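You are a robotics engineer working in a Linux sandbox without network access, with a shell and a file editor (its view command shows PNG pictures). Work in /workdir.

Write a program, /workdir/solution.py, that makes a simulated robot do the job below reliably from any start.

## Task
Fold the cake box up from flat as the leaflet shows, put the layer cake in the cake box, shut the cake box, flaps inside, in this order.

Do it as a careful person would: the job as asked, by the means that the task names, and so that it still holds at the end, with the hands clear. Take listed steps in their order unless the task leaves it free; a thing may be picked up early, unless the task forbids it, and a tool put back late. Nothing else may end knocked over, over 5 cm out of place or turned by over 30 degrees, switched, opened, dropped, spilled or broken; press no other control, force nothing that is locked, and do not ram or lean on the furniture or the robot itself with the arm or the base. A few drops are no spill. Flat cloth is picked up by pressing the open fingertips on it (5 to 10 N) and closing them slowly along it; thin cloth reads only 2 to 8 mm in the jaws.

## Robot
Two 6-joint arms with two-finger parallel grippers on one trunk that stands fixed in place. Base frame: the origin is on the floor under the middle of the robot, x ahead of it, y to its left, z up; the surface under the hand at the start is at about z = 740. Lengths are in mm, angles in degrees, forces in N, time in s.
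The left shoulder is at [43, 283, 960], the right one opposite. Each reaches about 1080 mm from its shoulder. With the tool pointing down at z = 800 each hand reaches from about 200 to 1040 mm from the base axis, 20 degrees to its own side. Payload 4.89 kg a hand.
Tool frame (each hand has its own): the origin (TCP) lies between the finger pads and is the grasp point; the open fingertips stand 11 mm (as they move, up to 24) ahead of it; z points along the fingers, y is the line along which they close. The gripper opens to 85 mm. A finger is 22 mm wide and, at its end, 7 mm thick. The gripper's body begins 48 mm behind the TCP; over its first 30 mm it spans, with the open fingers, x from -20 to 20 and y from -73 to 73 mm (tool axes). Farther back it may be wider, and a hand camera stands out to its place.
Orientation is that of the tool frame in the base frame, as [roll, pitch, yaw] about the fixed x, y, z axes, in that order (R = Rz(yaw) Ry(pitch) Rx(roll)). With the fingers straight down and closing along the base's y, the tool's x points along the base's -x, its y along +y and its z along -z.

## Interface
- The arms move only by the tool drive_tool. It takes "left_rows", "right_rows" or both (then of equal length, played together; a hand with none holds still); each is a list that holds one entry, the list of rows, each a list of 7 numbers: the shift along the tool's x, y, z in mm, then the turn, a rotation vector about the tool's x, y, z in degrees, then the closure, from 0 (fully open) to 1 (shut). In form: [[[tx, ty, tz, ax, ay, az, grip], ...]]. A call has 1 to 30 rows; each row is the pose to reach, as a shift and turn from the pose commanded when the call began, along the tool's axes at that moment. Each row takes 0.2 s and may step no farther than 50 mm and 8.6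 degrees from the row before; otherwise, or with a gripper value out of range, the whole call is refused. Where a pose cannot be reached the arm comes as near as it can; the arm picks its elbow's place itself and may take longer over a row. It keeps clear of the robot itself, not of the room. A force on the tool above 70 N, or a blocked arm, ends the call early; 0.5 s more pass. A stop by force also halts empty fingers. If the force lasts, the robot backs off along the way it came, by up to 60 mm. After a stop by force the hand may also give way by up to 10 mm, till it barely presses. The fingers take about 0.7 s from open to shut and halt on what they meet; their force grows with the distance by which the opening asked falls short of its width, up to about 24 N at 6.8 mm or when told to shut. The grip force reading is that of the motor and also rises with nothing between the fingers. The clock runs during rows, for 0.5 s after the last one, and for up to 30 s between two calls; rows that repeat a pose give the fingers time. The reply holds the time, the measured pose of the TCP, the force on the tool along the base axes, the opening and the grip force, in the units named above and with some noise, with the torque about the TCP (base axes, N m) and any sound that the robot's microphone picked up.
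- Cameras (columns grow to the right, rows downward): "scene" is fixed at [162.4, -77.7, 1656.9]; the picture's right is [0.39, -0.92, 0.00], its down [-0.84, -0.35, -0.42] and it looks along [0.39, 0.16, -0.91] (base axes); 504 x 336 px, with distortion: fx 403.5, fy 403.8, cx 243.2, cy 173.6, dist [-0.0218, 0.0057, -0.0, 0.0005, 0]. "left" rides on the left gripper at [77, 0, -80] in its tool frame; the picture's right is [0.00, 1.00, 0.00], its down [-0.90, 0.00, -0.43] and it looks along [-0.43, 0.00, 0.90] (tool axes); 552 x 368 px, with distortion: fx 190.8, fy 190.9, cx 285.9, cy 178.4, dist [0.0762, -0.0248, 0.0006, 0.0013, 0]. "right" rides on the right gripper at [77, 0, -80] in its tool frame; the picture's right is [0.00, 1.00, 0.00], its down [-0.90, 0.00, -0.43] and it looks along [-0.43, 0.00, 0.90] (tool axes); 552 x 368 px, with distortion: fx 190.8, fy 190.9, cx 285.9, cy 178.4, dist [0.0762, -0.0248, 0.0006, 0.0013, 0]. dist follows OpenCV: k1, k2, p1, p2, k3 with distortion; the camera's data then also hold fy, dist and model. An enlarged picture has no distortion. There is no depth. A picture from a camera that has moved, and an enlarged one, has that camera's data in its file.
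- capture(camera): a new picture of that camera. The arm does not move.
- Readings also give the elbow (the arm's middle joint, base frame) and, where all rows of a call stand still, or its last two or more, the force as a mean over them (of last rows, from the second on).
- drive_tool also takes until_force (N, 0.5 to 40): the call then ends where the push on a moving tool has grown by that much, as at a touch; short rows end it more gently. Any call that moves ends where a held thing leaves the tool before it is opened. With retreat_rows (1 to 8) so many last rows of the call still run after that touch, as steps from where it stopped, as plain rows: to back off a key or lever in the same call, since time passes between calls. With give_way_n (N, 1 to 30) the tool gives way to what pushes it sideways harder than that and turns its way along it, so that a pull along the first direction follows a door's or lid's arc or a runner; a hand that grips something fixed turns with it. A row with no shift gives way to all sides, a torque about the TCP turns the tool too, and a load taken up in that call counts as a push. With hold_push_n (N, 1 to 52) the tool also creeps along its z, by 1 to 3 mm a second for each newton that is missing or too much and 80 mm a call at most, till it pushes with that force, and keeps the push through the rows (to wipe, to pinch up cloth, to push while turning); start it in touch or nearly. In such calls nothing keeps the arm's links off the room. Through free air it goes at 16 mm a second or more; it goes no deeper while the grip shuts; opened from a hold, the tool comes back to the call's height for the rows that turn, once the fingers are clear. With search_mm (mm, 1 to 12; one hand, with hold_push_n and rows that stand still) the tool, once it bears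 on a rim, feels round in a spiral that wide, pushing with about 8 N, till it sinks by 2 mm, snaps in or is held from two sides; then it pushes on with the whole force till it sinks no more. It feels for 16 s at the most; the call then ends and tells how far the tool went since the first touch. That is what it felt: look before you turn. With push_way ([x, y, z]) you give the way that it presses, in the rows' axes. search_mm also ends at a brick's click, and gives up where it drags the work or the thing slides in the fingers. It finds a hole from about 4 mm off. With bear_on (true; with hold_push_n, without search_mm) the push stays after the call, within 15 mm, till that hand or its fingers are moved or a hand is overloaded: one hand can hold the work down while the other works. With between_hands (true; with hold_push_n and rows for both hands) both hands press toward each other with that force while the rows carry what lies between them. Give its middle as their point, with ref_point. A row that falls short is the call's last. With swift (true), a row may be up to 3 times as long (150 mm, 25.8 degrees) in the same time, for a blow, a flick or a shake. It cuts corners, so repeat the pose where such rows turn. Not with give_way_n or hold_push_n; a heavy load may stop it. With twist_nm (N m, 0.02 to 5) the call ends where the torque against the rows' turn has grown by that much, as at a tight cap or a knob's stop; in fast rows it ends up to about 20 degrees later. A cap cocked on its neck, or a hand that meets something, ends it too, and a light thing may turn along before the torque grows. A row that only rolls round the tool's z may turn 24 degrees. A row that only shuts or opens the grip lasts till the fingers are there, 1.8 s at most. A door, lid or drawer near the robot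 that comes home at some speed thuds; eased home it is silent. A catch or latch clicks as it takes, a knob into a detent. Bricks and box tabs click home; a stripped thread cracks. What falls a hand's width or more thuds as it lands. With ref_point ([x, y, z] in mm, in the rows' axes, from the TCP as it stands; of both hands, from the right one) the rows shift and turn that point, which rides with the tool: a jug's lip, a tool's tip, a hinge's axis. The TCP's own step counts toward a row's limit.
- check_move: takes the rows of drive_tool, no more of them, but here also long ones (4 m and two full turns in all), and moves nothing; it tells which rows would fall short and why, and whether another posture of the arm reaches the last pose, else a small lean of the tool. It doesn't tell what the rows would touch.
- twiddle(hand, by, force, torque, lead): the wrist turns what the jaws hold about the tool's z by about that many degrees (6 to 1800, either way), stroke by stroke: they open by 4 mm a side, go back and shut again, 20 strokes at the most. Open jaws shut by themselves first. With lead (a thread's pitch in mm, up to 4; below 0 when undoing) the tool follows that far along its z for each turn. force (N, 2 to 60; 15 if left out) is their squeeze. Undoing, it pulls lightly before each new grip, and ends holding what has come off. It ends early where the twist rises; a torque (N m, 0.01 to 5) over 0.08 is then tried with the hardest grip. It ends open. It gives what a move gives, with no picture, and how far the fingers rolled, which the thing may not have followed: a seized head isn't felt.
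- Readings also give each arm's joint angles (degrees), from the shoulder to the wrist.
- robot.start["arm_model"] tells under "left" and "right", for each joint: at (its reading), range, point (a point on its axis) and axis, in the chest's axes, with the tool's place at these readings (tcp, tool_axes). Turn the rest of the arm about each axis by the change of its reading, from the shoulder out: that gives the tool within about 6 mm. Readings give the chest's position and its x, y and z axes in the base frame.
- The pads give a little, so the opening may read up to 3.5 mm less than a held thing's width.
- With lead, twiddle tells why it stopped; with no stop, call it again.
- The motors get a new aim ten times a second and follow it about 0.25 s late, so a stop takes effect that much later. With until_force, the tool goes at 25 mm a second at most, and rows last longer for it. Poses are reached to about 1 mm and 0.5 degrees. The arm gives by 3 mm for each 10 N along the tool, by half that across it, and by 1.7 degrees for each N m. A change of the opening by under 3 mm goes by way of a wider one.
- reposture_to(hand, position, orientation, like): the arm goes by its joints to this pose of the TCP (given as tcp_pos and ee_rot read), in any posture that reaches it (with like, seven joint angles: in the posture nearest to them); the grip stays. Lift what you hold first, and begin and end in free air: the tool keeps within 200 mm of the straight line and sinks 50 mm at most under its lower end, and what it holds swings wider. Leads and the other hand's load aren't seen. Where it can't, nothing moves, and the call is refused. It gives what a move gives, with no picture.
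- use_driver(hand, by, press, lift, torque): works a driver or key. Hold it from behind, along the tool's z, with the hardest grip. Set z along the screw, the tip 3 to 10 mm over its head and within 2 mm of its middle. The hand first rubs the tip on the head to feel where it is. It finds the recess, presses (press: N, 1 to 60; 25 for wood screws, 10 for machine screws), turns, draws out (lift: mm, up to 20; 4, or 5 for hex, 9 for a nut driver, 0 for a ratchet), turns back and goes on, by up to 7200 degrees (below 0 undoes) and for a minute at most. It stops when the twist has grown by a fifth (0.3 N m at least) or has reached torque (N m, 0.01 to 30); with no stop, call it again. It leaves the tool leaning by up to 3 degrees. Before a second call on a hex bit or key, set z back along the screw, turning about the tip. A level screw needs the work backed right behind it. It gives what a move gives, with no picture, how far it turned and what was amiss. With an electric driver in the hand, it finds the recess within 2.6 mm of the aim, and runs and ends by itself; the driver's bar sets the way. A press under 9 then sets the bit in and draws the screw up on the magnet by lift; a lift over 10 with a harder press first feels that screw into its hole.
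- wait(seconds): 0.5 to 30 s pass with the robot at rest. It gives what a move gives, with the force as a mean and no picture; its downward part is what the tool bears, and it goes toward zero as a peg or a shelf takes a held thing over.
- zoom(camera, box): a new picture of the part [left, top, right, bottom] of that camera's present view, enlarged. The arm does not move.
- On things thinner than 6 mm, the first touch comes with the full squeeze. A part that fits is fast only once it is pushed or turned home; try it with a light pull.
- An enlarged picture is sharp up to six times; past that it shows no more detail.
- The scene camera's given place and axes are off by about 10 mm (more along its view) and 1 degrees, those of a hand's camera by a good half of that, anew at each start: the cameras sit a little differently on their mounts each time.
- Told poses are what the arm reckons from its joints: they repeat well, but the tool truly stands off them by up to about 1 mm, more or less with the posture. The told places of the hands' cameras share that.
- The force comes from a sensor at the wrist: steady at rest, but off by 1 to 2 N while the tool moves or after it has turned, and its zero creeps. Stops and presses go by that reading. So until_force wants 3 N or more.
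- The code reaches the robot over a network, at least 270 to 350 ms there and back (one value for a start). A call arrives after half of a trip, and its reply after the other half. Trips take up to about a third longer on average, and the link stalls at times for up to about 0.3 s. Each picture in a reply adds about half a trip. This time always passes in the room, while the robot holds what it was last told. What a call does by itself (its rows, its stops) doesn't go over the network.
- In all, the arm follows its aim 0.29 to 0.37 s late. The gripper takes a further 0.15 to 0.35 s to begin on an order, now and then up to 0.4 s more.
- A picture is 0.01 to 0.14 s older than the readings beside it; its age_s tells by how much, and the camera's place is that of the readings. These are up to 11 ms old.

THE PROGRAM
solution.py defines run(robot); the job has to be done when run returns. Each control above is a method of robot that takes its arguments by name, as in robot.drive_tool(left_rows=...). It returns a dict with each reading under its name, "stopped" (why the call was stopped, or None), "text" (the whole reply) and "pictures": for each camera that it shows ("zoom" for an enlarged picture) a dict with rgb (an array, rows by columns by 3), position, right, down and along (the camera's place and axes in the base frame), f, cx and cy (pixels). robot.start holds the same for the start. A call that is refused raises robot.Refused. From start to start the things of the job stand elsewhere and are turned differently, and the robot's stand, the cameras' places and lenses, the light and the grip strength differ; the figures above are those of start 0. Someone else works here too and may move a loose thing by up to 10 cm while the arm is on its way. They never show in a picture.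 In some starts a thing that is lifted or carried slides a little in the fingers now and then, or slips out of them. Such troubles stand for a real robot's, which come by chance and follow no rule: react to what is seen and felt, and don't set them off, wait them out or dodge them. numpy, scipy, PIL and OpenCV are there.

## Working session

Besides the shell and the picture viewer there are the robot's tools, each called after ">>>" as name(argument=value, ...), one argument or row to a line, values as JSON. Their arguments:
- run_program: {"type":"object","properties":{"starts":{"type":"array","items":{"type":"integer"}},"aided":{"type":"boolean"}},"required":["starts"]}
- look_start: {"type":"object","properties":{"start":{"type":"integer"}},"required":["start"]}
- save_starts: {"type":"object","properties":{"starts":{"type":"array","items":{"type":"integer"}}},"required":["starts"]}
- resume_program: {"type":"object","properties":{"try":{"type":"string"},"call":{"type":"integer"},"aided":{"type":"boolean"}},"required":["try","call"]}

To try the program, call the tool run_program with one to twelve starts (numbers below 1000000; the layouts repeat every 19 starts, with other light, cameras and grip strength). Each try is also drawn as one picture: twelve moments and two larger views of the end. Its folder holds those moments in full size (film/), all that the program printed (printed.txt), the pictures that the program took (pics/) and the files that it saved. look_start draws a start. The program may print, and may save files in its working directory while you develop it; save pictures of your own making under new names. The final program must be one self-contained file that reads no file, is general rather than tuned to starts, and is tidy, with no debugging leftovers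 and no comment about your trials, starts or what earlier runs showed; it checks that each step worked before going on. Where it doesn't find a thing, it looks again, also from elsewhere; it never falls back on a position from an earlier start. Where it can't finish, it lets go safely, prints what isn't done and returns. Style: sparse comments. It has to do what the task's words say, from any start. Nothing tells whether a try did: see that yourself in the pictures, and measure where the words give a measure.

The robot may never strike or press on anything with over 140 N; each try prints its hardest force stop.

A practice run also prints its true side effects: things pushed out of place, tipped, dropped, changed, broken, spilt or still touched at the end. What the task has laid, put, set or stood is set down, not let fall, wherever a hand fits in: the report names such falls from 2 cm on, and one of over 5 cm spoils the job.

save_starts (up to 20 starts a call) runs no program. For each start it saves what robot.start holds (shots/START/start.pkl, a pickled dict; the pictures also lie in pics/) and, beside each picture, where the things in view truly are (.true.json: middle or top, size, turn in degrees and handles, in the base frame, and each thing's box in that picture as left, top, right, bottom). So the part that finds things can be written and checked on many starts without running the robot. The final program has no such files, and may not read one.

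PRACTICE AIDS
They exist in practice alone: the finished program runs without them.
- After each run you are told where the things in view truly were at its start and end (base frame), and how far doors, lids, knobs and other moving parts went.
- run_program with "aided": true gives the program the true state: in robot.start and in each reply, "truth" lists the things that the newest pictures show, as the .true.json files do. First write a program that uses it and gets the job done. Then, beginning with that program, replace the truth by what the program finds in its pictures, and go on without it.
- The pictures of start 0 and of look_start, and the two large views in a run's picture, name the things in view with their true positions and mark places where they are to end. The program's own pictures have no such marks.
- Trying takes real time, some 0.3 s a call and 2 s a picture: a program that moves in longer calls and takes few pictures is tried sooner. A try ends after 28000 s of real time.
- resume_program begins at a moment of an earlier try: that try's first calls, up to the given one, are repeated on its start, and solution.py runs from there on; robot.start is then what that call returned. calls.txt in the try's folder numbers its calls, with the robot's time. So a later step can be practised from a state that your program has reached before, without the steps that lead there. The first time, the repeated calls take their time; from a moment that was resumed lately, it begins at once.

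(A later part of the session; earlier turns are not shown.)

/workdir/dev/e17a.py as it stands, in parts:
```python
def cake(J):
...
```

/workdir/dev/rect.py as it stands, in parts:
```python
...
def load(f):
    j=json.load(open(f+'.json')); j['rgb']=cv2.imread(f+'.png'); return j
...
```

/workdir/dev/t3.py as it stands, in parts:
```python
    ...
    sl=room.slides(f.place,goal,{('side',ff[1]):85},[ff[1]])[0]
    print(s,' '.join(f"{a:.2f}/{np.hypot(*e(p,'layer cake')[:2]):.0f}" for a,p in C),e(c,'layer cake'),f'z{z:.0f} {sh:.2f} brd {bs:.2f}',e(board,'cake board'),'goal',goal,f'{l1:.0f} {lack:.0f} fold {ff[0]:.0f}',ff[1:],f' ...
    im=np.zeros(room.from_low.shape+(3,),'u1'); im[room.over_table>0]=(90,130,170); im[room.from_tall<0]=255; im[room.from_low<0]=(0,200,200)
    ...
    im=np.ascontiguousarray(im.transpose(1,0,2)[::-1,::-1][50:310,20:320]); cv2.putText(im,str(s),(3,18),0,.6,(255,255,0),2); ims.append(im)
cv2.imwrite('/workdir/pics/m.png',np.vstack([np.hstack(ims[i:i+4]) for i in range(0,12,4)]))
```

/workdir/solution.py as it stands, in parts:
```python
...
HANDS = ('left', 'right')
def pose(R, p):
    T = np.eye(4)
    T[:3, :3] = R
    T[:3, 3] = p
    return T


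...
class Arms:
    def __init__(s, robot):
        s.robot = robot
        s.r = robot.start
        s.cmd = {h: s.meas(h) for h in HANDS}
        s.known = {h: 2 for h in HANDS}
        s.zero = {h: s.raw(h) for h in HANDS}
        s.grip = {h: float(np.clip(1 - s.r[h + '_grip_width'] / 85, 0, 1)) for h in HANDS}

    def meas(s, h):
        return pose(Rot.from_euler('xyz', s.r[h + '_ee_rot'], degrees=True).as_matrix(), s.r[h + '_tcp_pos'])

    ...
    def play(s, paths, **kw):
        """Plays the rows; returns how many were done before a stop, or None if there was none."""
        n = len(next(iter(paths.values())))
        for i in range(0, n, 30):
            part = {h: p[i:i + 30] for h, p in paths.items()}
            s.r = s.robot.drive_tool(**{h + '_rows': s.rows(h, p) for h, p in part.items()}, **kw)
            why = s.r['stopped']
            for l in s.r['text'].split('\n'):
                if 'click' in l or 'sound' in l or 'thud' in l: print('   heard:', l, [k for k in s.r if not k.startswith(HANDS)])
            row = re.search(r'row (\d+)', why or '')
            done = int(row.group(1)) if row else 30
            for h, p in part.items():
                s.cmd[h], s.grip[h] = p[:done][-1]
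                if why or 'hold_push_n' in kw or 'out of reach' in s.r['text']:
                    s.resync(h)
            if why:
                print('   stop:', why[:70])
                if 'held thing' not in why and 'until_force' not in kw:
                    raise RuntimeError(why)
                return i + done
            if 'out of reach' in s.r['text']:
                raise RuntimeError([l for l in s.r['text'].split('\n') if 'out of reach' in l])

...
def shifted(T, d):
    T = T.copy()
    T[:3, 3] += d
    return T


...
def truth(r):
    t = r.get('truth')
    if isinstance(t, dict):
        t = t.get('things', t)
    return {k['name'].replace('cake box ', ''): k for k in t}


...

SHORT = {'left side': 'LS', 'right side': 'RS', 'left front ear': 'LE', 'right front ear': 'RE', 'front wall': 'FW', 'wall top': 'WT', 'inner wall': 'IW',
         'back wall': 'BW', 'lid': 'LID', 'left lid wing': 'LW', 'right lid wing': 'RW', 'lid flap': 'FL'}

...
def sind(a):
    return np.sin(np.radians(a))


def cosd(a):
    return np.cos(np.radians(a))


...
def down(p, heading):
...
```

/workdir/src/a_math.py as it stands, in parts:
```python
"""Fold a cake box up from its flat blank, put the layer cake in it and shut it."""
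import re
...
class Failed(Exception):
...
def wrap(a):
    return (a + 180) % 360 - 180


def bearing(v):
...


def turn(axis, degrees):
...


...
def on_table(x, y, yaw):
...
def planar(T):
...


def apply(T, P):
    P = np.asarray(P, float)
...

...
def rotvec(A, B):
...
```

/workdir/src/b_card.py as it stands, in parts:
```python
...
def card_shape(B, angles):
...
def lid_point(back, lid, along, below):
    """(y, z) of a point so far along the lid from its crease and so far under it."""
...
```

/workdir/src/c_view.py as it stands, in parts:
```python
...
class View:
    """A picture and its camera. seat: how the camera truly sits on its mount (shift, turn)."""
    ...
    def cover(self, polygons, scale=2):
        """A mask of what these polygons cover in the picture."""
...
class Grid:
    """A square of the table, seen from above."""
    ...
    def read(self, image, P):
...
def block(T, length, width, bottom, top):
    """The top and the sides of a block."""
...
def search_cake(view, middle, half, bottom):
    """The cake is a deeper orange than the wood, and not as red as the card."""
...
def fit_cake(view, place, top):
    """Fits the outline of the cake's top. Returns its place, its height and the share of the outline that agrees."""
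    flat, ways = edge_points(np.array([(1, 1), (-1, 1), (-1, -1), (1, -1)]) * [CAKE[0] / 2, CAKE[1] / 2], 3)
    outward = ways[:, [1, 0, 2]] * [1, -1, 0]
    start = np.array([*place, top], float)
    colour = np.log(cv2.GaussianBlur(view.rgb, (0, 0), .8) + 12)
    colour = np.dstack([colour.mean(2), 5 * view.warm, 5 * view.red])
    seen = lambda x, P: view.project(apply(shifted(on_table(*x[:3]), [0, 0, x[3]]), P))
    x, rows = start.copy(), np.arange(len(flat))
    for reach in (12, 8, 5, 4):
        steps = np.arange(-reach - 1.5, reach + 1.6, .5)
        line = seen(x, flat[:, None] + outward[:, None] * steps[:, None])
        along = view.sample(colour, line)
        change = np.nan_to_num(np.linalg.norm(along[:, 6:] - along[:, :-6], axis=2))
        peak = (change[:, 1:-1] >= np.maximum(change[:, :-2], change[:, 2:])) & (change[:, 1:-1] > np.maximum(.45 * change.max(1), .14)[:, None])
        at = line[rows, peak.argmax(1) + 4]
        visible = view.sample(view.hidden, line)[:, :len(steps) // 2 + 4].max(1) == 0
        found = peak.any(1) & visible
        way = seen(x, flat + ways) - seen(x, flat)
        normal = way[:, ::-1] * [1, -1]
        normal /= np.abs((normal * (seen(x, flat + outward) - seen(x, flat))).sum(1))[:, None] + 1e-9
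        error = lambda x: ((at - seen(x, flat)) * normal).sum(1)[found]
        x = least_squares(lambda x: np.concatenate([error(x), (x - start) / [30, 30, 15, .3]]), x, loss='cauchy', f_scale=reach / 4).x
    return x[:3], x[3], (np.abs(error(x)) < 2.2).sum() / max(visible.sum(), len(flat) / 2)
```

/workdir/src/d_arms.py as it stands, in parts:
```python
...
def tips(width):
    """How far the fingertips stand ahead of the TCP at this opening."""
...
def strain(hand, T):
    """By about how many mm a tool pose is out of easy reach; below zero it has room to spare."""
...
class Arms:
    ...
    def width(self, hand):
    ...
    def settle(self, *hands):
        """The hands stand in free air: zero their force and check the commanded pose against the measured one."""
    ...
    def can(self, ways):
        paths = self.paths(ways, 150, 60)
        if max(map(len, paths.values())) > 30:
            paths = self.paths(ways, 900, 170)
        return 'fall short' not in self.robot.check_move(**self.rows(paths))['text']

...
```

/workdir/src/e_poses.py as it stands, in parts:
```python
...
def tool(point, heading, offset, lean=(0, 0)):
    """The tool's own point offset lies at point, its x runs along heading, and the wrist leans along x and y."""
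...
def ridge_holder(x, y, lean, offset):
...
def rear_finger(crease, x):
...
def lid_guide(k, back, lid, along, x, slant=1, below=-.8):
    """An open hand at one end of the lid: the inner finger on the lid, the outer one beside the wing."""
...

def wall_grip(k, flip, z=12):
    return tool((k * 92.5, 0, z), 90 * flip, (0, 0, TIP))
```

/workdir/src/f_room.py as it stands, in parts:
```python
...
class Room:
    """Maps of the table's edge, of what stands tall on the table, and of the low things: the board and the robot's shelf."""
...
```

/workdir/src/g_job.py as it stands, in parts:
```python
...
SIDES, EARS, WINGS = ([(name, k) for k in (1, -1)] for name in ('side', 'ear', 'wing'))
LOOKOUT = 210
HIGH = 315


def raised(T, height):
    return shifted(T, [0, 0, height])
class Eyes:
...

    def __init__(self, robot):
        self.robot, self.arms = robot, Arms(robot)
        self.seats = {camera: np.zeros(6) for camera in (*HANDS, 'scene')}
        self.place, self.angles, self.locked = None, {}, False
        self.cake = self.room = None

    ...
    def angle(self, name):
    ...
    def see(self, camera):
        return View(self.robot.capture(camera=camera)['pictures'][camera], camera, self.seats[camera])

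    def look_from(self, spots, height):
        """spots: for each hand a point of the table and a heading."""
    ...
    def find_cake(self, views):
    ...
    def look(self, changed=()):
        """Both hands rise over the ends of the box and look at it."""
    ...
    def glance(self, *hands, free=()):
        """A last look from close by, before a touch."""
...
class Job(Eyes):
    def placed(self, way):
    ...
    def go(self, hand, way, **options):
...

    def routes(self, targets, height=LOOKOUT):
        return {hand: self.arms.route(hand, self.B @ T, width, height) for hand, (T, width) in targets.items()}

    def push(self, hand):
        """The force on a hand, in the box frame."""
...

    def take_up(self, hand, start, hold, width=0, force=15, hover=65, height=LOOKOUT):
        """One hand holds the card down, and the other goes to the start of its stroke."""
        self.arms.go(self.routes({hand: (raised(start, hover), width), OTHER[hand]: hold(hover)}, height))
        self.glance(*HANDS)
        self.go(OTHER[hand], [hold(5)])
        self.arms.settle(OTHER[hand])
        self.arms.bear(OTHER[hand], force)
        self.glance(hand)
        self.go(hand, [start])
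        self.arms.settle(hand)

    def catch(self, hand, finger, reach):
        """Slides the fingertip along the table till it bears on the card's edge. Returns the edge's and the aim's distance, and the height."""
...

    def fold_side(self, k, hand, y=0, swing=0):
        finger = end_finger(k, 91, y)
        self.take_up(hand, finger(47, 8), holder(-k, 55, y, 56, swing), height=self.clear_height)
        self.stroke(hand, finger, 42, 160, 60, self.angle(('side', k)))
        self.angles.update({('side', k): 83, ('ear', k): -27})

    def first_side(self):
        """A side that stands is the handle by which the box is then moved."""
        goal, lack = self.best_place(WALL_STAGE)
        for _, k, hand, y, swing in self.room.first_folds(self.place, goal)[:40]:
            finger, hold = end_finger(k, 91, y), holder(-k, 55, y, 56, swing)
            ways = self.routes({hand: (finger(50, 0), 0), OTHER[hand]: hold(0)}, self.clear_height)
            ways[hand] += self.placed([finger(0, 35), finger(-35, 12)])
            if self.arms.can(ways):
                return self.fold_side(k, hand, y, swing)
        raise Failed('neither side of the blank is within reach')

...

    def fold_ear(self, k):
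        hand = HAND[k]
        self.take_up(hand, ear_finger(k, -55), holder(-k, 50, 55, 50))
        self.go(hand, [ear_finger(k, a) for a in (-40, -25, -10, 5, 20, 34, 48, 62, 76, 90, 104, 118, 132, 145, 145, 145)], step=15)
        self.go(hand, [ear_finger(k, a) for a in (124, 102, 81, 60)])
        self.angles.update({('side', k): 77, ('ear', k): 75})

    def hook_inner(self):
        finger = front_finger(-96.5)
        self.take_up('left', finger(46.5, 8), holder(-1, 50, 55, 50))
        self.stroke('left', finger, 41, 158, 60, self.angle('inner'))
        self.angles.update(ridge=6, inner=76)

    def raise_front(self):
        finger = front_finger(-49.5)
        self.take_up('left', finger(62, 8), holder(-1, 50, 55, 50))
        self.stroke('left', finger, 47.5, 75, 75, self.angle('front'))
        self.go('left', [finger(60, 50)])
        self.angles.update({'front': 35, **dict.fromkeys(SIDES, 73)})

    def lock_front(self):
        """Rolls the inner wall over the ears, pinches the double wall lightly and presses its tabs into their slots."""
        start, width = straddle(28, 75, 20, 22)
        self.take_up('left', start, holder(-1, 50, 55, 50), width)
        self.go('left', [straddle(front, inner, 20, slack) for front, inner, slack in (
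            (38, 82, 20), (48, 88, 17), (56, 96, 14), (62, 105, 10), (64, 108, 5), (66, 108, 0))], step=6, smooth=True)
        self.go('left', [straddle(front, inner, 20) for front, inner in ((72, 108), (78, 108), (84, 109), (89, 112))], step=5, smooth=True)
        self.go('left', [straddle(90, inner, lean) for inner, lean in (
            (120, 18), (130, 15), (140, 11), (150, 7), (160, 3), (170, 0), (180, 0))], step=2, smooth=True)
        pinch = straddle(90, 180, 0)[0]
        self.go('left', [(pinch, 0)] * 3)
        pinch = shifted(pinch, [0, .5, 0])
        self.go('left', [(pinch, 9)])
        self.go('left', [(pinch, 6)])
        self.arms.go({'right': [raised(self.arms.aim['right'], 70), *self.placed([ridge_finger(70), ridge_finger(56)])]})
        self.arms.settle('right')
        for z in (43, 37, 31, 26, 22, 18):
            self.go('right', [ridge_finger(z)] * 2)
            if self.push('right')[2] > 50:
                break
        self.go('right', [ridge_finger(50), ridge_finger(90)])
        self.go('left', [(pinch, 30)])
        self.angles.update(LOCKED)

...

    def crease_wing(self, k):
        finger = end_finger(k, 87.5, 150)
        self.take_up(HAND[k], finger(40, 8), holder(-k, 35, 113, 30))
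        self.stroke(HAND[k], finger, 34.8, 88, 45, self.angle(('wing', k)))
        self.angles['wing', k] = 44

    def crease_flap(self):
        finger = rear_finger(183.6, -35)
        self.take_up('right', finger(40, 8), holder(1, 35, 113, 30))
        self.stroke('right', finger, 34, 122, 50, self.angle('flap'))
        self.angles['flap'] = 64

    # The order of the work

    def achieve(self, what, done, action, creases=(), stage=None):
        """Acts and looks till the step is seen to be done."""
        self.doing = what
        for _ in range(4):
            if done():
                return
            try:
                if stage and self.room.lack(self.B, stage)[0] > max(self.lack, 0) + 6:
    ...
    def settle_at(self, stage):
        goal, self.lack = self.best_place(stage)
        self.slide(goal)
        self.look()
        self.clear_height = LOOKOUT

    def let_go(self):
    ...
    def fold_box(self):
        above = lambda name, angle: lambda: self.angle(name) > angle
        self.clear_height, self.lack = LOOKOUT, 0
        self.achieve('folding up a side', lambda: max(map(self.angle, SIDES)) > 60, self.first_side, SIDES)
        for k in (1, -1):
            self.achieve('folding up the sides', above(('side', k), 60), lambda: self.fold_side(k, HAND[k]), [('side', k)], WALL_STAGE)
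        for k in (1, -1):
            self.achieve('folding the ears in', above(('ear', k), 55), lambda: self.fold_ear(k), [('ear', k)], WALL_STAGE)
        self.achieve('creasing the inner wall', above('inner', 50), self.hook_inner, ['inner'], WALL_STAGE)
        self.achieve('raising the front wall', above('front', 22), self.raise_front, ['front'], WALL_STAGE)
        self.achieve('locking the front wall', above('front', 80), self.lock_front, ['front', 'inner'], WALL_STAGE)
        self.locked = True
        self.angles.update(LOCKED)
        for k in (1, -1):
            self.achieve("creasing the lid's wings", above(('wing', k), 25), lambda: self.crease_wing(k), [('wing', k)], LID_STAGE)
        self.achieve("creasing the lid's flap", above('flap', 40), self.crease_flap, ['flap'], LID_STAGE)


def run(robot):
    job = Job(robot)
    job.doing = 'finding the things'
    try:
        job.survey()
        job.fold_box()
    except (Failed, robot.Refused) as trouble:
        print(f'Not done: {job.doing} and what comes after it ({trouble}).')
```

```bash
cd /workdir; python3 - <<'EOF'
p='src/g_job.py'; s=open(p).read()
s=s.replace('''    # The order of the work
''','''    # The cake

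    def sight_cake(self):
        """Brings the right hand close over the cake, wherever it lies by now. Returns the pose that grips it."""
        watch = apply(self.B, MIDDLE + (200, 0, 0))
        self.look_from({'left': (watch, self.place[2])}, LOOKOUT)
        for height in (LOOKOUT, 105, 105, 105, 105, 105):
            before, heading = self.cake, 240 + wrap(2 * (self.cake[2] - 240)) / 2
            self.arms.opening['right'] = 64 if self.in_box(self.cake, 40) else 85
            view, = self.look_from({'right': (self.cake, heading)}, height)
            bottom = BOARD[2] if self.room.grid.read(self.room.from_low, self.cake) < 0 else 1
            score, place = search_cake(view, self.cake, 130, bottom)
            if score < .5:
                self.find_cake(self.look_from({'right': (self.cake, heading)}, HIGH))
                continue
            self.cake, _, share = fit_cake(view, place, bottom + CAKE[2])
            if height < LOOKOUT and share > .5 and np.linalg.norm((self.cake - before)[:2]) < 10:
                heading += wrap(2 * (self.cake[2] - heading)) / 2
                return on_table(*self.cake[:2], heading) @ cake_grip(0, 0, bottom, 0)
        raise Failed('the cake cannot be made out')

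    def in_box(self, cake, leeway):
        x, y, _ = apply(np.linalg.inv(self.B), [*cake[:2], TABLE])
        return max(abs(x), abs(y - CAKE_Y), abs(wrap(2 * (cake[2] - self.place[2]))) / 2) < leeway

    def cake_is_in(self):
        score, place, view = max(((*search_cake(view, self.place, 40, 1), view) for view in self.views), key=first)
        if score > .5:
            self.cake = fit_cake(view, place, 1 + CAKE[2])[0]
        return score > .5 and self.in_box(self.cake, 7)

    def put_cake(self):
        """Carries the cake low, over the lid that lies flat, and in through the open back of the box."""
        grip = self.sight_cake()
        self.arms.go({'right': [grip]}, step=25)
        self.arms.go({'right': [(grip, CAKE[1] - 3)]})
        if not CAKE[1] - 5 < self.arms.width('right') < CAKE[1] + 5:
            raise Failed('the fingers missed the cake')
        self.glance('left')
        x, y, _ = apply(np.linalg.inv(self.B), grip[:3, 3])
        out = np.sign(x) * max(abs(x), 200)
        way = [cake_grip(x, y, CARRY, bearing(grip[:, 0]) - self.place[2])]
        if y < 70:
            way += [shifted(way[0], [out - x, 0, 0]), cake_grip(out, 100, CARRY)]
        way = [] if self.in_box(self.cake, 40) else way + [cake_grip(0, 100, CARRY), cake_grip(0, 90, 16)]
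        for part in (way, [cake_grip(0, CAKE_Y, 16), cake_grip(0, CAKE_Y, 6), *[cake_grip(0, CAKE_Y, 1)] * 2]):
            if part and not self.go('right', part, step=25, twist=6, carrying=True):
                self.cake = planar(self.arms.place('right'))
                raise Failed('the cake slipped out of the fingers')
            if part is way:
                self.glance('left')
        self.go('right', [(cake_grip(0, CAKE_Y, 1), 60)])
        self.cake = planar(self.arms.place('right'))

    # The lid

    def crease_lid(self):
        """Stands the back wall up and bends the lid over it, so that both creases give from then on."""
        finger = rear_finger(49.6, -30)
        self.take_up('right', finger(162, 8), ridge_holder(55, -50, (0, -27), 5), force=22)
        self.go('right', [finger(142.4, 8)], step=10)
        edge, d, z = self.catch('right', finger, 134.8) if self.angle('back') < 8 else (134.3, 128, 1)
        off = min(0, edge - 134.3)

        def arc(a):
            radius = np.interp(a, [10, 45], [d - off, 133.8])
            return finger(off + radius * cosd(a) + np.interp(a, [45, 90], [0, .8]), radius * sind(a) + .4 + z - np.interp(a, [60, 90], [0, 7]))

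        def over(lid):
            y, height = lid_point(92, lid, 83, -.8)
            return finger(y + off - 49.6, height)
        self.go('right', [arc(a) for a in (1, 2.5, 5, 9, 14, 20, 27, 34, 42, 50, 58, 66, 78, 90)])
        self.go('right', [over(lid) for lid in (8, 18, 28, 38, 48, 54, 59, 59, 59)], step=12)
        self.go('right', [over(44), over(28), over(0), arc(70), finger(110, 110)])
        self.angles.update({'back': 41, 'lid': 34, **dict.fromkeys(WINGS, 38)})

    def guide(self, way, step):
        self.arms.go({HAND[k]: self.placed([lid_guide(k, *stop) for stop in way]) for k in (1, -1)}, step=step)

    def tuck_lid(self):
        """Lowers the lid with its wings pressed in. The back wall leans back meanwhile, so that the flap drops in behind the front wall."""
        y, z = lid_point(self.angle('back'), self.angle('lid'), 92, 0)
        starts = {HAND[k]: lid_guide(k, 56, 44, 66, 69, .6, -75) for k in (1, -1)}
        self.arms.go(self.routes({hand: (shifted(T, [0, max(y - 110, 0), min(z - 126, 0)]), width) for hand, (T, width) in starts.items()}))
        self.arms.settle(*HANDS)
        self.guide([(56, 44, 64, 69, .6)] * 2, 15)
        self.guide([(56, 44, 64, 60, .8), (56, 44, 64, 52, .95), *[(56, 44, 64, 44)] * 2], 8)
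        self.guide([(57, 58, 64, 44), (58, 72, 64, 44), (60, 86, 64, 44), (60, 92, 62, 44)], 8)
        self.guide([(60, 92, 62, 57)] * 2, 4)
        self.guide([(60, 96, 50, 58), (60, 101, 38, 58), (58, 108, 32, 58), (58, 116, 32, 58), (58, 116, 32, 58)], 6)
        self.guide([(58, 116, 32, 58, 1, -15)], 4)
        self.angles.update({'back': 58, 'lid': 114, 'flap': 70, **dict.fromkeys(WINGS, 90)})

    def push_home(self, hold, force):
        """Pushes the back wall upright while the other hand holds the front of the box down."""
        finger = rear_finger(49.6, -10)
        self.take_up('right', finger(42 * cosd(self.angle('back')) + 12, 30), hold, force=force, hover=45)
        self.go('right', [finger(3, 32)] * 2, step=4)
        for d in np.arange(1.5, -5, -1.5):
            if self.push('right')[1] > 5.5:
                break
            self.go('right', [finger(d, 32)] * 2)
        self.go('right', [finger(6, 32), finger(20, 32)], step=5)
        self.angles.update(back=87, lid=91, flap=90)

    def lid_slope(self):
        return 180 - self.angle('back') - self.angle('lid')

    def shut_box(self):
        lid = ['back', 'lid']
        self.achieve('creasing the lid', lambda: self.angle('back') > 22 and self.angle('lid') > 16, self.crease_lid, lid)
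        self.achieve('tucking the flaps in', lambda: self.lid_slope() < 20, self.tuck_lid, lid)
        self.achieve('standing the back wall up', lambda: self.angle('back') > 76, lambda: self.push_home(ridge_holder(40, -50, (0, -27), 5), 22), lid)
        self.push_home(ridge_holder(30, -42, (15, 0), 0), 18)
        self.look(lid)

    # The order of the work
''')
s=s.replace("HIGH = 315\n","HIGH = 315\nCARRY = 36\nCAKE_Y = 4\n")
s=s.replace('''        job.fold_box()
''','''        job.fold_box()
        job.achieve('putting the cake in', job.cake_is_in, job.put_cake, stage=LID_STAGE)
        job.shut_box()
''')
s=s.replace(", height=self.clear_height)",")").replace(", self.clear_height)",")").replace("        self.clear_height = LOOKOUT\n","").replace("self.clear_height, self.lack = LOOKOUT, 0","self.lack = 0")
s=s.replace("hover=65, height=LOOKOUT)","hover=65)").replace("hold(hover)}, height))","hold(hover)}))")
s=s.replace("def routes(self, targets, height=LOOKOUT):","def routes(self, targets):").replace("self.B @ T, width, height) for hand","self.B @ T, width, LOOKOUT) for hand")
s=s.replace("self.cake = self.room = None","self.cake, self.room, self.views = None, None, []")
open(p,'w').write(s)
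p='src/e_poses.py'; s=open(p).read()
s=s.replace('''def wall_grip(''','''def cake_grip(x, y, z, heading=180):
    """The fingertips 5 mm above the bottom of the cake, which lies at z."""
    return tool((x, y, z + 5), heading, (0, 0, tips(CAKE[1])))


def wall_grip(''')
open(p,'w').write(s)
EOF
cat > dev/dbg.py <<'EOF'


# ======== development add-on ========
import pickle, time, traceback, os
np.set_printoptions(precision=1, suppress=True, linewidth=170)
_LOG = open('log.txt', 'w')
def log(*a): print(*a, file=_LOG, flush=True)
TRUE = {'right side': ('side', 1), 'left side': ('side', -1), 'right front ear': ('ear', 1), 'left front ear': ('ear', -1), 'front wall': 'front', 'wall top': 'ridge', 'inner wall': 'inner',
        'back wall': 'back', 'lid': 'lid', 'right lid wing': ('wing', 1), 'left lid wing': ('wing', -1), 'lid flap': 'flap'}
nm = lambda n: n if isinstance(n, str) else n[0][0] + '+-'[n[1] < 0]
v3 = lambda v: '[' + ' '.join(f'{x:.1f}' for x in v) + ']'


class Spy:
    def __init__(s, robot):
        s._r, s.n, s.t, s.things, s.start, s.Refused, s.hard = robot, 0, 0, {}, robot.start, robot.Refused, 0
        s.note(robot.start)

    def note(s, r):
        t = r.get('truth') or []
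        if isinstance(t, dict): t = t.get('things', t)
        s.things.update({k['name'].replace('cake box ', ''): k for k in t})
        s.t = r.get('time_s', s.t)

    def __getattr__(s, name):
        def call(**kw):
            r = getattr(s._r, name)(**kw)
            s.n += 1; s.note(r)
            if r.get('stopped') and 'held thing' not in r['stopped']: log(f'      #{s.n} stop:', r['stopped'][:110])
            for l in r.get('text', '').split('\n'):
                if any(w in l for w in ('click', 'thud', 'out of reach', 'fall short', 'crack')): log(f'      #{s.n} {name}:', l[:170])
            return r
        return call

    def place(s, name='cake box'):
        b = s.things.get(name)
        return b and np.array([*b['centre'][:2], b['yaw']])

    def angles(s):
        return {v: s.things[k]['now'] for k, v in TRUE.items() if k in s.things}

    def err(s, place, name='cake box'):
        t = s.place(name)
        if t is None: return ''
        d = turn(UP, -t[2]) @ [*(place - t)[:2], 0]
        return 'err' + v3([d[0], d[1], wrap(place[2] - t[2]) if name == 'cake box' else wrap(2 * (place[2] - t[2])) / 2])


def true_angles(spy, names=None):
    return ' '.join(f'{nm(n)}={a:.0f}' for n, a in spy.angles().items() if abs(a) >= .5 and (names is None or n in names))


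def wrap_method(cls, name, after=None, before=None):
    plain = getattr(cls, name)
    def method(self, *a, **k):
        if before: before(self, *a, **k)
        try:
            r = plain(self, *a, **k)
        except Failed as e:
            if name in ('glance', 'catch', 'look'): log(f'    {name} FAILED #{self.robot.n}', e, f'share {FITS[-1].share:.2f}', self.robot.err(FITS[-1].place), 'was', self.robot.err(self.place), true_angles(self.robot))
            raise
        if after: after(self, r, *a, **k)
        return r
    setattr(cls, name, method)


FITS, SHOTS = [], []
wrap_method(Fit, '__init__', after=lambda f, *a, **k: FITS.__setitem__(slice(None), [f]))
wrap_method(Eyes, 'see', after=lambda j, v, c: SHOTS.append(dict(n=j.robot.n, camera=c, pic={**v.pic, 'rgb': cv2.imencode('.png', v.pic['rgb'])[1]}, seat=v.seat, place=j.place, angles=dict(j.angles), things=dict(j.robot.things), doing=getattr(j, 'doing', ''))))
STATE = ('seats', 'place', 'angles', 'locked', 'cake', 'lack')
def after_look(j, r, *a, **k):
    spy = j.robot; T = spy.angles()
    log(f'  look #{spy.n} t{spy.t:.0f} {v3(j.place)} {spy.err(j.place)} sh{FITS[-1].share:.2f}', ' '.join(f"{nm(n)}={j.angles[n]:.0f}" + (f"/{T[n]:.0f}" if n in T else '') for n in j.angles if not (j.locked and n in LOCKED and abs(T.get(n, 90) - j.angles[n]) < 6)))
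    pickle.dump({k: getattr(j, k, 0) for k in STATE}, open(f'state_{spy.n}.pkl', 'wb'))
def after_survey(j, r):
    log(f'survey #{j.robot.n} t{j.robot.t:.0f} {v3(j.place)} {j.robot.err(j.place)} sh{FITS[-1].share:.2f} cake {v3(j.cake)} {j.robot.err(j.cake, "layer cake")}')
    pickle.dump(j.room.__dict__ | {'grid': None}, open('room.pkl', 'wb'))
    pickle.dump({k: getattr(j, k, 0) for k in STATE}, open(f'state_{j.robot.n}.pkl', 'wb'))
wrap_method(Eyes, 'look', after_look)
wrap_method(Eyes, 'survey', after_survey)
wrap_method(Eyes, 'glance', lambda j, r, *h, **k: log(f"    glance {''.join(x[0] for x in h)} {j.robot.err(j.place)} sh{FITS[-1].share:.2f} n{len(FITS[-1].error)}"))
wrap_method(Job, 'catch', lambda j, r, hand, f, reach: log(f'    catch edge {r[0] - reach:.1f} d {r[1] - reach:.1f} z {r[2]:.1f} f{v3(j.push(hand))}'))
wrap_method(Job, 'sight_cake', lambda j, r: log(f'    cake {v3(j.cake)} {j.robot.err(j.cake, "layer cake")}'))
wrap_method(Job, 'cake_is_in', lambda j, r: log(f'    cake in {r} {j.robot.err(j.cake, "layer cake")}', v3(apply(np.linalg.inv(j.B), [*j.cake[:2], TABLE]))))
wrap_method(Job, 'guide', lambda j, r, way, step: log(f"    guide {way[-1]} l{v3(j.push('left'))} r{v3(j.push('right'))} {j.robot.err(j.place)}", true_angles(j.robot, ('back', 'lid', 'flap', *WINGS))))
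wrap_method(Job, 'best_place', lambda j, r, st: log(f'    goal {v3(r[0])} lack {r[1]:.0f}'))
for _n in ('fold_side', 'slide', 'fold_ear', 'hook_inner', 'raise_front', 'lock_front', 'crease_wing', 'crease_flap', 'put_cake', 'crease_lid', 'tuck_lid', 'push_home'):
    wrap_method(Job, _n, before=lambda j, *a, _n=_n, **k: log(_n, [x for x in a if isinstance(x, (int, str))], f'#{j.robot.n}'))
_print = print
def print(*a, **k):
    _print(*a, **k)
    if 'file' not in k: _print('PRINT', *a, file=_LOG, flush=True)
_run = run
def run(robot):
    spy = Spy(robot)
    try:
        (resume if 'resume' in globals() else _run)(spy)
    except Exception:
        log(traceback.format_exc()); _print(traceback.format_exc()[-400:])
    finally:
        log(f'end #{spy.n} t{spy.t:.0f}', true_angles(spy))
        pickle.dump(SHOTS, open('shots.pkl', 'wb'))


def restored(spy, folder, n):
    j = Job(spy); spy.n = n
    j.__dict__.update(pickle.load(open(f'/workdir/runs/{folder}/state_{n}.pkl', 'rb')))
    j.room = Room.__new__(Room); j.room.__dict__.update(pickle.load(open(f'/workdir/runs/{folder}/room.pkl', 'rb'))); j.room.grid = Grid((650, 50), 700, 4)
    return j
EOF
cat > dev/build.sh <<'EOF'
#!/bin/bash
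# build.sh [extra dev files]: src/*.py plus add-ons -> solution.py
cd /workdir; cat src/*.py > solution.py; for f in "$@"; do cat dev/$f >> solution.py; done; python3 -m py_compile solution.py; python3 -m pyflakes solution.py 2>/dev/null | head
EOF
chmod +x dev/build.sh; dev/build.sh dbg.py
cat > dev/fake.py <<'EOF'
"""An ideal robot that shows whatever the job expects: only for catching slips in the code."""
import os, sys, pickle, time
os.makedirs('/tmp/fake', exist_ok=True); os.chdir('/tmp/fake')
exec(open('/workdir/solution.py').read())
d = pickle.load(open(f'/workdir/runs/043_start{sys.argv[1]}/data.pkl', 'rb'))
T0 = {k['name']: k for v in d['views'] for k in v['truth']}
tp = lambda n: np.array([*T0[n]['centre'][:2], T0[n]['yaw']], float)
JOB = []
class Fake:
    class Refused(Exception): pass
    def __init__(s):
        s.start = d['start']; s.T = {h: pose(Rotation.from_euler('xyz', s.start[h + '_ee_rot'], degrees=True).as_matrix(), s.start[h + '_tcp_pos']) for h in HANDS}
        s.w = dict.fromkeys(HANDS, 85); s.t = 0; s.cake = tp('layer cake'); s.z = 12
    def reply(s):
        r = dict(stopped=None, text='', time_s=s.t)
        for h in HANDS: r.update({h + '_tcp_pos': s.T[h][:3, 3], h + '_ee_rot': Rotation.from_matrix(s.T[h][:3, :3]).as_euler('xyz', degrees=True), h + '_force': np.zeros(3), h + '_grip_width': s.w[h]})
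        return r
    def check_move(s, **k): return dict(text='')
    def drive_tool(s, **k):
        for h in HANDS:
            if h + '_rows' in k:
                rows = np.array(k[h + '_rows'][0]); n = len(rows); assert n <= 30
                P = [np.eye(4)] + [pose(turn(r[3:6], 1), r[:3]) for r in rows]
                for A, B in zip(P, P[1:]): assert np.linalg.norm((A - B)[:3, 3]) <= 50 and np.linalg.norm(rotvec(A, B)) <= 8.6
                s.T[h] = s.T[h] @ P[-1]; s.w[h] = 85 * (1 - rows[-1, 6])
                worst = max(strain(h, s.T[h] @ np.linalg.inv(P[-1]) @ Q) for Q in P)
                if worst > 0: log(f'      strain {h} {worst:.0f}')
                if h == 'right' and abs(s.w[h] - 49) < .1: s.cake, s.z = planar(s.T[h]), s.T[h][2, 3] - TABLE - 5 - tips(52)
        s.t += n * .2 + .85
        return s.reply()
    def capture(s, camera):
        pic = dict(d['start']['pictures'][camera]); T = s.T.get(camera); s.t += .5
        if T is not None:
            pic.update(position=apply(T, [77, 0, -80]), right=T[:3, :3] @ [0, 1, 0], down=T[:3, :3] @ [-.903, 0, -.4297], along=T[:3, :3] @ [-.4297, 0, .903])
        im = np.zeros(pic['rgb'].shape, np.float32) + (170, 125, 85); pic['rgb'] = np.uint8(im); v = View(pic, camera, np.zeros(6)); j = JOB[0]
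        place = j.place if j.angles else tp('cake box')
        for shape, col in ((block(on_table(*tp('cake board')), 200, 130, 0, 12), (205, 175, 115)), (card_shape(on_table(*place), j.angles), (170, 55, 50)), (block(on_table(*s.cake), 140, 52, s.z, s.z + 30), (170, 105, 50)))[:2 if j.angle('lid') > 80 else 3]:
            m = v.cover(shape)[..., None]; im = im * (1 - m) + m * np.array(col)
        pic['rgb'] = np.uint8(im)
        return dict(pictures={camera: pic}, text='')
wrap_method(Eyes, '__init__', lambda j, *a: JOB.append(j))
Job.push = lambda s, h: np.array([0, 0, 1.5]) + 7 * np.r_[np.sign(np.round((np.linalg.inv(s.B) @ s.arms.aim[h])[:2, 3] / [150, 100])), 0]
Job.catch = lambda s, h, f, r: (r, r - 3, -1)
Arms.bear = lambda *a: None
t = time.time(); run(Fake()); print(open('log.txt').read(), time.time() - t)
EOF
python3 dev/fake.py 19 2>&1 | grep -v glance | tail -70
```

```text
Not done: putting the cake in and what comes after it (it did not work in four attempts).
survey #9 t12 [437.0 150.0 320.0] err[-0.0 -0.0 -0.0] sh1.00 cake [496.6 -134.3 137.8] err[-0.0 -0.5 -0.2]
    goal [551.0 132.0 90.0] lack -24
fold_side [1, 'right', 0, 0] #10
  look #21 t30 [437.1 150.0 320.0] err[0.1 0.1 0.0] sh1.00 s+=83/-0 e+=-27 s-=-0/-0
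    goal [551.1 132.0 90.0] lack -24
slide [] #21
  look #32 t54 [551.1 132.0 90.0] err[98.9 59.5 130.0] sh1.00 s+=83/-0 e+=-27 s-=-0/-0
fold_side [-1, 'right'] #32
  look #43 t70 [551.1 132.1 90.0] err[98.9 59.6 130.0] sh1.00 s+=83/-0 e+=-27 s-=83/-0 e-=-27/-0
fold_ear [1] #43
  look #54 t87 [550.9 132.1 89.9] err[98.8 59.5 129.9] sh1.00 s+=77/-0 e+=75 s-=83/-0 e-=-27/-0
fold_ear [-1] #54
  look #65 t103 [551.0 132.2 89.9] err[98.7 59.6 129.9] sh1.00 s+=77/-0 e+=76 s-=77/-0 e-=75/-0
hook_inner [] #65
  look #76 t122 [550.8 132.2 89.9] err[98.6 59.5 129.9] sh1.00 s+=77/-0 e+=76 s-=77/-0 e-=75/-0 ridge=6/-0 inner=76/-0
raise_front [] #76
  look #88 t142 [550.7 132.1 89.8] err[98.6 59.3 129.8] sh1.00 s+=73/-0 e+=76 s-=73/-0 e-=76/-0 ridge=6/-0 inner=75/-0 front=35/-0
lock_front [] #88
  look #112 t176 [550.6 132.3 89.8] err[98.4 59.4 129.8] sh1.00 s+=90/-0 e+=90 s-=89/-0 e-=90/-0 ridge=92/-0 inner=87/-0 front=89/-0
crease_wing [1] #112
  look #123 t191 [550.7 132.2 89.9] err[98.5 59.4 129.9] sh1.00 s+=89/-0 s-=89/-0 e-=90/-0 ridge=92/-0 inner=87/-0 front=89/-0 w+=44/0
crease_wing [-1] #123
  look #134 t206 [550.9 132.2 89.9] err[98.7 59.6 129.9] sh1.00 s+=89/-0 s-=89/-0 e-=90/-0 ridge=92/-0 inner=87/-0 front=89/-0 w+=44/0 w-=44/0
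crease_flap [] #134
  look #145 t225 [550.9 132.1 89.8] err[98.8 59.6 129.8] sh1.00 s+=89/-0 s-=89/-0 e-=90/-0 ridge=92/-0 inner=87/-0 front=89/-0 w+=44/0 w-=44/0 flap=63/0
    cake in False err[-0.0 -0.5 -0.2] [-266.6 53.4 0.0]
put_cake [] #145
    cake [497.8 -134.6 138.0] err[1.0 0.1 0.0]
  look #161 t249 [551.1 132.4 89.8] err[98.7 59.8 129.8] sh1.00 s+=89/-0 s-=89/-0 e-=90/-0 ridge=92/-0 inner=87/-0 front=89/-0 w+=44/0 w-=45/0 flap=63/0
    cake in False err[-153.8 241.4 -48.4] [15.9 6.9 0.0]
put_cake [] #161
    cake [547.0 131.0 89.8] err[-140.2 230.4 -48.2]
  look #176 t267 [551.2 132.7 89.9] err[98.6 60.1 129.9] sh1.00 s+=89/-0 s-=89/-0 e-=90/-0 ridge=92/-0 inner=87/-0 front=89/-0 w+=44/0 w-=45/0 flap=63/0
    cake in False err[-153.8 241.5 -48.4] [15.7 6.9 0.0]
put_cake [] #176
    cake [547.1 131.3 89.9] err[-140.3 230.7 -48.1]
  look #191 t285 [551.3 132.9 89.9] err[98.5 60.4 129.9] sh1.00 s+=89/-0 s-=89/-0 e-=90/-0 ridge=92/-0 inner=87/-0 front=89/-0 w+=44/0 w-=45/0 flap=62/0
    cake in False err[-153.9 241.7 -48.3] [15.7 6.9 0.0]
put_cake [] #191
    cake [547.2 131.7 89.9] err[-140.5 231.1 -48.1]
  look #206 t303 [551.4 133.2 90.0] err[98.4 60.6 130.0] sh1.00 s+=89/-0 s-=89/-0 e-=90/-0 ridge=92/-0 inner=87/-0 front=89/-0 w+=44/0 w-=45/0 flap=62/0
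    cake in False err[-153.9 241.9 -48.2] [15.6 6.9 0.0]
PRINT Not done: putting the cake in and what comes after it (it did not work in four attempts).
end #206 t303 
 10.550524711608887
```

```bash
cd /workdir; sed -i 's/(170, 105, 50)))\[:2 if j.angle(.lid.) > 80 else 3\]/(140, 85, 40)), (block(on_table(*s.cake), 140, 52, s.z, s.z + 30)[:1], (175, 108, 52)))[:2 if j.angle("lid") > 80 else 4]/' dev/fake.py; python3 dev/fake.py 19 2>&1 | grep -v glance | tail -22 | cut -c1-200; for s in 20 26 28 32 34; do echo "== $s"; python3 dev/fake.py $s 2>&1 | grep -E "strain|goal|PRINT|Error|^end|^slide|fold_side" | uniq | cut -c1-150| tr '\n' ';'; done
```

```text
crease_flap [] #134
  look #145 t225 [550.9 132.1 89.8] err[98.8 59.6 129.8] sh1.00 s+=89/-0 s-=89/-0 e-=90/-0 ridge=92/-0 inner=87/-0 front=89/-0 w+=44/0 w-=44/0 flap=63/0
    cake in False err[-0.2 -0.9 -0.1] [-266.9 53.8 0.0]
put_cake [] #145
    cake [498.1 -134.9 138.0] err[1.4 0.0 -0.0]
  look #161 t249 [551.1 132.4 89.8] err[98.7 59.8 129.8] sh1.00 s+=89/-0 s-=89/-0 e-=90/-0 ridge=92/-0 inner=87/-0 front=89/-0 w+=44/0 w-=45/0 flap=63/0
    cake in False err[-153.3 241.2 -48.4] [15.5 6.7 0.0]
put_cake [] #161
    cake [547.0 131.0 89.8] err[-140.2 230.4 -48.2]
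  look #176 t267 [551.2 132.7 89.9] err[98.6 60.1 129.9] sh1.00 s+=89/-0 s-=89/-0 e-=90/-0 ridge=92/-0 inner=87/-0 front=89/-0 w+=44/0 w-=45/0 flap=63/0
    cake in False err[-153.7 241.7 -48.4] [15.8 6.7 0.0]
put_cake [] #176
    cake [547.1 131.5 89.8] err[-140.5 230.9 -48.2]
  look #191 t285 [551.3 132.9 89.9] err[98.5 60.4 129.9] sh1.00 s+=89/-0 s-=89/-0 e-=90/-0 ridge=92/-0 inner=87/-0 front=89/-0 w+=44/0 w-=45/0 flap=62/0
    cake in False err[-153.6 241.8 -48.3] [15.5 6.7 0.0]
put_cake [] #191
    cake [547.2 131.6 89.8] err[-140.4 231.0 -48.2]
  look #206 t303 [551.4 133.2 90.0] err[98.4 60.6 130.0] sh1.00 s+=89/-0 s-=89/-0 e-=90/-0 ridge=92/-0 inner=87/-0 front=89/-0 w+=44/0 w-=45/0 flap=62/0
    cake in False err[-153.7 242.0 -48.3] [15.5 6.7 0.0]
PRINT Not done: putting the cake in and what comes after it (it did not work in four attempts).
end #206 t303 
 10.168297529220581
== 20
    goal [561.9 244.0 88.0] lack -12;fold_side [1, 'right', 0, -55] #10;    goal [562.1 243.5 88.0] lack -12;slide [] #21;fold_side [-1, 'right'] #32;PRINT Not done: putting the cake in and what comes after it (it did not work in four attempts).;end #206 t301 ;== 26
    goal [556.0 146.0 90.0] lack -48;fold_side [1, 'right', 0, 0] #10;    goal [550.1 134.0 90.0] lack -35;slide [] #21;fold_side [-1, 'right'] #32;PRINT Not done: putting the cake in and what comes after it (it did not work in four attempts).;end #206 t301 ;== 28
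    goal [501.0 48.0 90.0] lack -41;fold_side [1, 'right', 0, 0] #10;    goal [501.3 47.9 90.0] lack -41;slide [] #21;fold_side [-1, 'right'] #32;PRINT Not done: putting the cake in and what comes after it (it did not work in four attempts).;end #206 t300 ;== 32
    goal [593.0 173.1 90.0] lack -14;fold_side [-1, 'left', 0, 0] #10;      strain left 22;      strain left 8;    goal [593.0 173.0 90.0] lack -14;slide [] #21;fold_side [1, 'left'] #33;PRINT Not done: putting the cake in and what comes after it (it did not work in four attempts).;end #207 t310 ;== 34
    goal [627.0 150.0 90.0] lack -41;fold_side [-1, 'right', 0, -55] #10;      strain left 42;      strain right 4;      strain left 18;      strain right 4;      strain left 42;      strain right 14;    goal [627.2 150.1 90.0] lack -41;slide [] #22;fold_side [1, 'left'] #33;PRINT Not done: putting the cake in and what comes after it (it did not work in four attempts).;end #207 t312 ;
```

```bash
cd /workdir; cat > /tmp/q.py <<'EOF'
import sys; sys.argv=['','19']
exec(open('/workdir/dev/fake.py').read().replace("print(open('log.txt').read(), time.time() - t)",""))
j=JOB[0]
for v in j.views:
    sc,p=search_cake(v,j.place,40,1); print(sc,p,fit_cake(v,p,31), v.wood_warm, v.wood_red)
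cv2.imwrite('/workdir/pics/m.png',np.hstack([v.pic['rgb'][:,:,::-1] for v in j.views]))
EOF
python3 /tmp/q.py
```

```text
Not done: putting the cake in and what comes after it (it did not work in four attempts).
0.919404149055481 [547.4 133.2  91. ] (array([544.7, 148.6,  89.7]), np.float64(48.02160964431259), np.float64(0.9603174603174603)) 0.2125 0.012499962
0.9174671173095703 [547.4 133.2  91. ] (array([544.8, 117.9,  89.9]), np.float64(47.850501509523255), np.float64(0.9682539682539683)) 0.2125 0.012499962
```

View /workdir/pics/m.png

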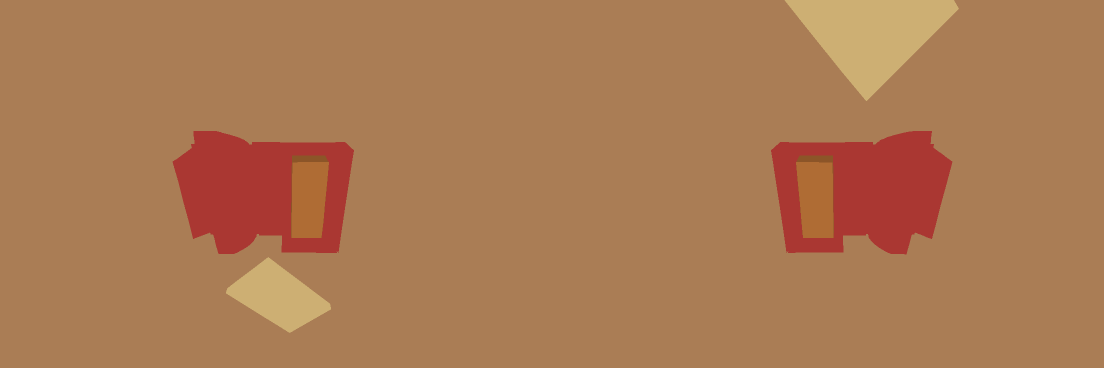

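```bash
cd /workdir; python3 - <<'EOF'
p='src/c_view.py'; s=open(p).read()
s=s.replace("Returns its place, its height and the share","Returns its place and the share")
s=s.replace("start = np.array([*place, top], float)","start = np.array(place, float)")
s=s.replace("apply(shifted(on_table(*x[:3]), [0, 0, x[3]]), P)","apply(on_table(*x), P + top * UP)")
s=s.replace("[30, 30, 15, .3]","[30, 30, 15]").replace("return x[:3], x[3], (np.abs","return x, (np.abs")
open(p,'w').write(s)
p='src/g_job.py'; s=open(p).read()
s=s.replace("self.cake, _, share = fit_cake","self.cake, share = fit_cake")
s=s.replace('''        score, place, view = max(((*search_cake(view, self.place, 40, 1), view) for view in self.views), key=first)
        if score > .5:
            self.cake = fit_cake(view, place, 1 + CAKE[2])[0]
''','''        score, place = max((search_cake(view, self.place, 40, 1) for view in self.views), key=first)
        if score > .5:
            self.cake = place
''')
open(p,'w').write(s)
EOF
dev/build.sh dbg.py; python3 dev/fake.py 19 2>&1 | grep -v glance | tail -22 | cut -c1-200
```

```text
  look #145 t225 [550.9 132.1 89.8] err[98.8 59.6 129.8] sh1.00 s+=89/-0 s-=89/-0 e-=90/-0 ridge=92/-0 inner=87/-0 front=89/-0 w+=44/0 w-=44/0 flap=63/0
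    cake in False err[-0.0 0.0 -0.2] [-266.3 53.1 0.0]
put_cake [] #145
    cake [497.3 -134.2 137.9] err[0.4 0.1 -0.1]
  look #161 t249 [551.1 132.4 89.8] err[98.7 59.8 129.8] sh1.00 s+=89/-0 s-=89/-0 e-=90/-0 ridge=92/-0 inner=87/-0 front=89/-0 w+=44/0 w-=45/0 flap=63/0
    cake in True err[-141.0 231.5 -47.0] [-0.0 4.0 0.0]
crease_lid [] #161
  look #174 t274 [551.4 132.3 89.9] err[99.0 60.0 129.9] sh1.00 s+=89/-0 s-=89/-0 e-=90/-0 ridge=92/-0 inner=87/-0 front=89/-0 w+=38/0 w-=38/0 flap=64/0 back=41/0 lid=34/0
tuck_lid [] #174
    guide (56, 44, 64, 69, 0.6) l[7.0 7.0 1.5] r[-7.0 7.0 1.5] err[99.0 60.0 129.9] 
    guide (56, 44, 64, 44) l[7.0 7.0 1.5] r[-7.0 7.0 1.5] err[99.0 60.0 129.9] 
    guide (60, 92, 62, 44) l[7.0 0.0 1.5] r[-7.0 0.0 1.5] err[99.0 60.0 129.9] 
    guide (60, 92, 62, 57) l[7.0 0.0 1.5] r[-7.0 0.0 1.5] err[99.0 60.0 129.9] 
    guide (58, 116, 32, 58) l[7.0 0.0 1.5] r[-7.0 0.0 1.5] err[99.0 60.0 129.9] 
    guide (58, 116, 32, 58, 1, -15) l[7.0 0.0 1.5] r[-7.0 0.0 1.5] err[99.0 60.0 129.9] 
  look #184 t295 [551.6 132.3 89.9] err[99.2 60.1 129.9] sh1.00 s+=89/-0 s-=89/-0 e-=90/-0 ridge=92/-0 inner=87/-0 front=89/-0 w+=90/0 w-=90/0 flap=70/0 back=58/0 lid=114/0
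push_home [22] #184
  look #195 t313 [552.0 132.1 89.8] err[99.6 60.2 129.8] sh1.00 s+=89/-0 s-=89/-0 e-=90/-0 ridge=92/-0 inner=87/-0 front=89/-0 w+=90/0 w-=90/0 flap=90/0 back=87/0 lid=90/0
push_home [18] #195
  look #206 t329 [552.1 131.9 89.8] err[99.8 60.2 129.8] sh1.00 s+=89/-0 s-=89/-0 e-=90/-0 ridge=92/-0 inner=87/-0 front=89/-0 w+=90/0 w-=90/0 flap=90/0 back=87/0 lid=90/0
end #206 t329 
 9.963910102844238
```

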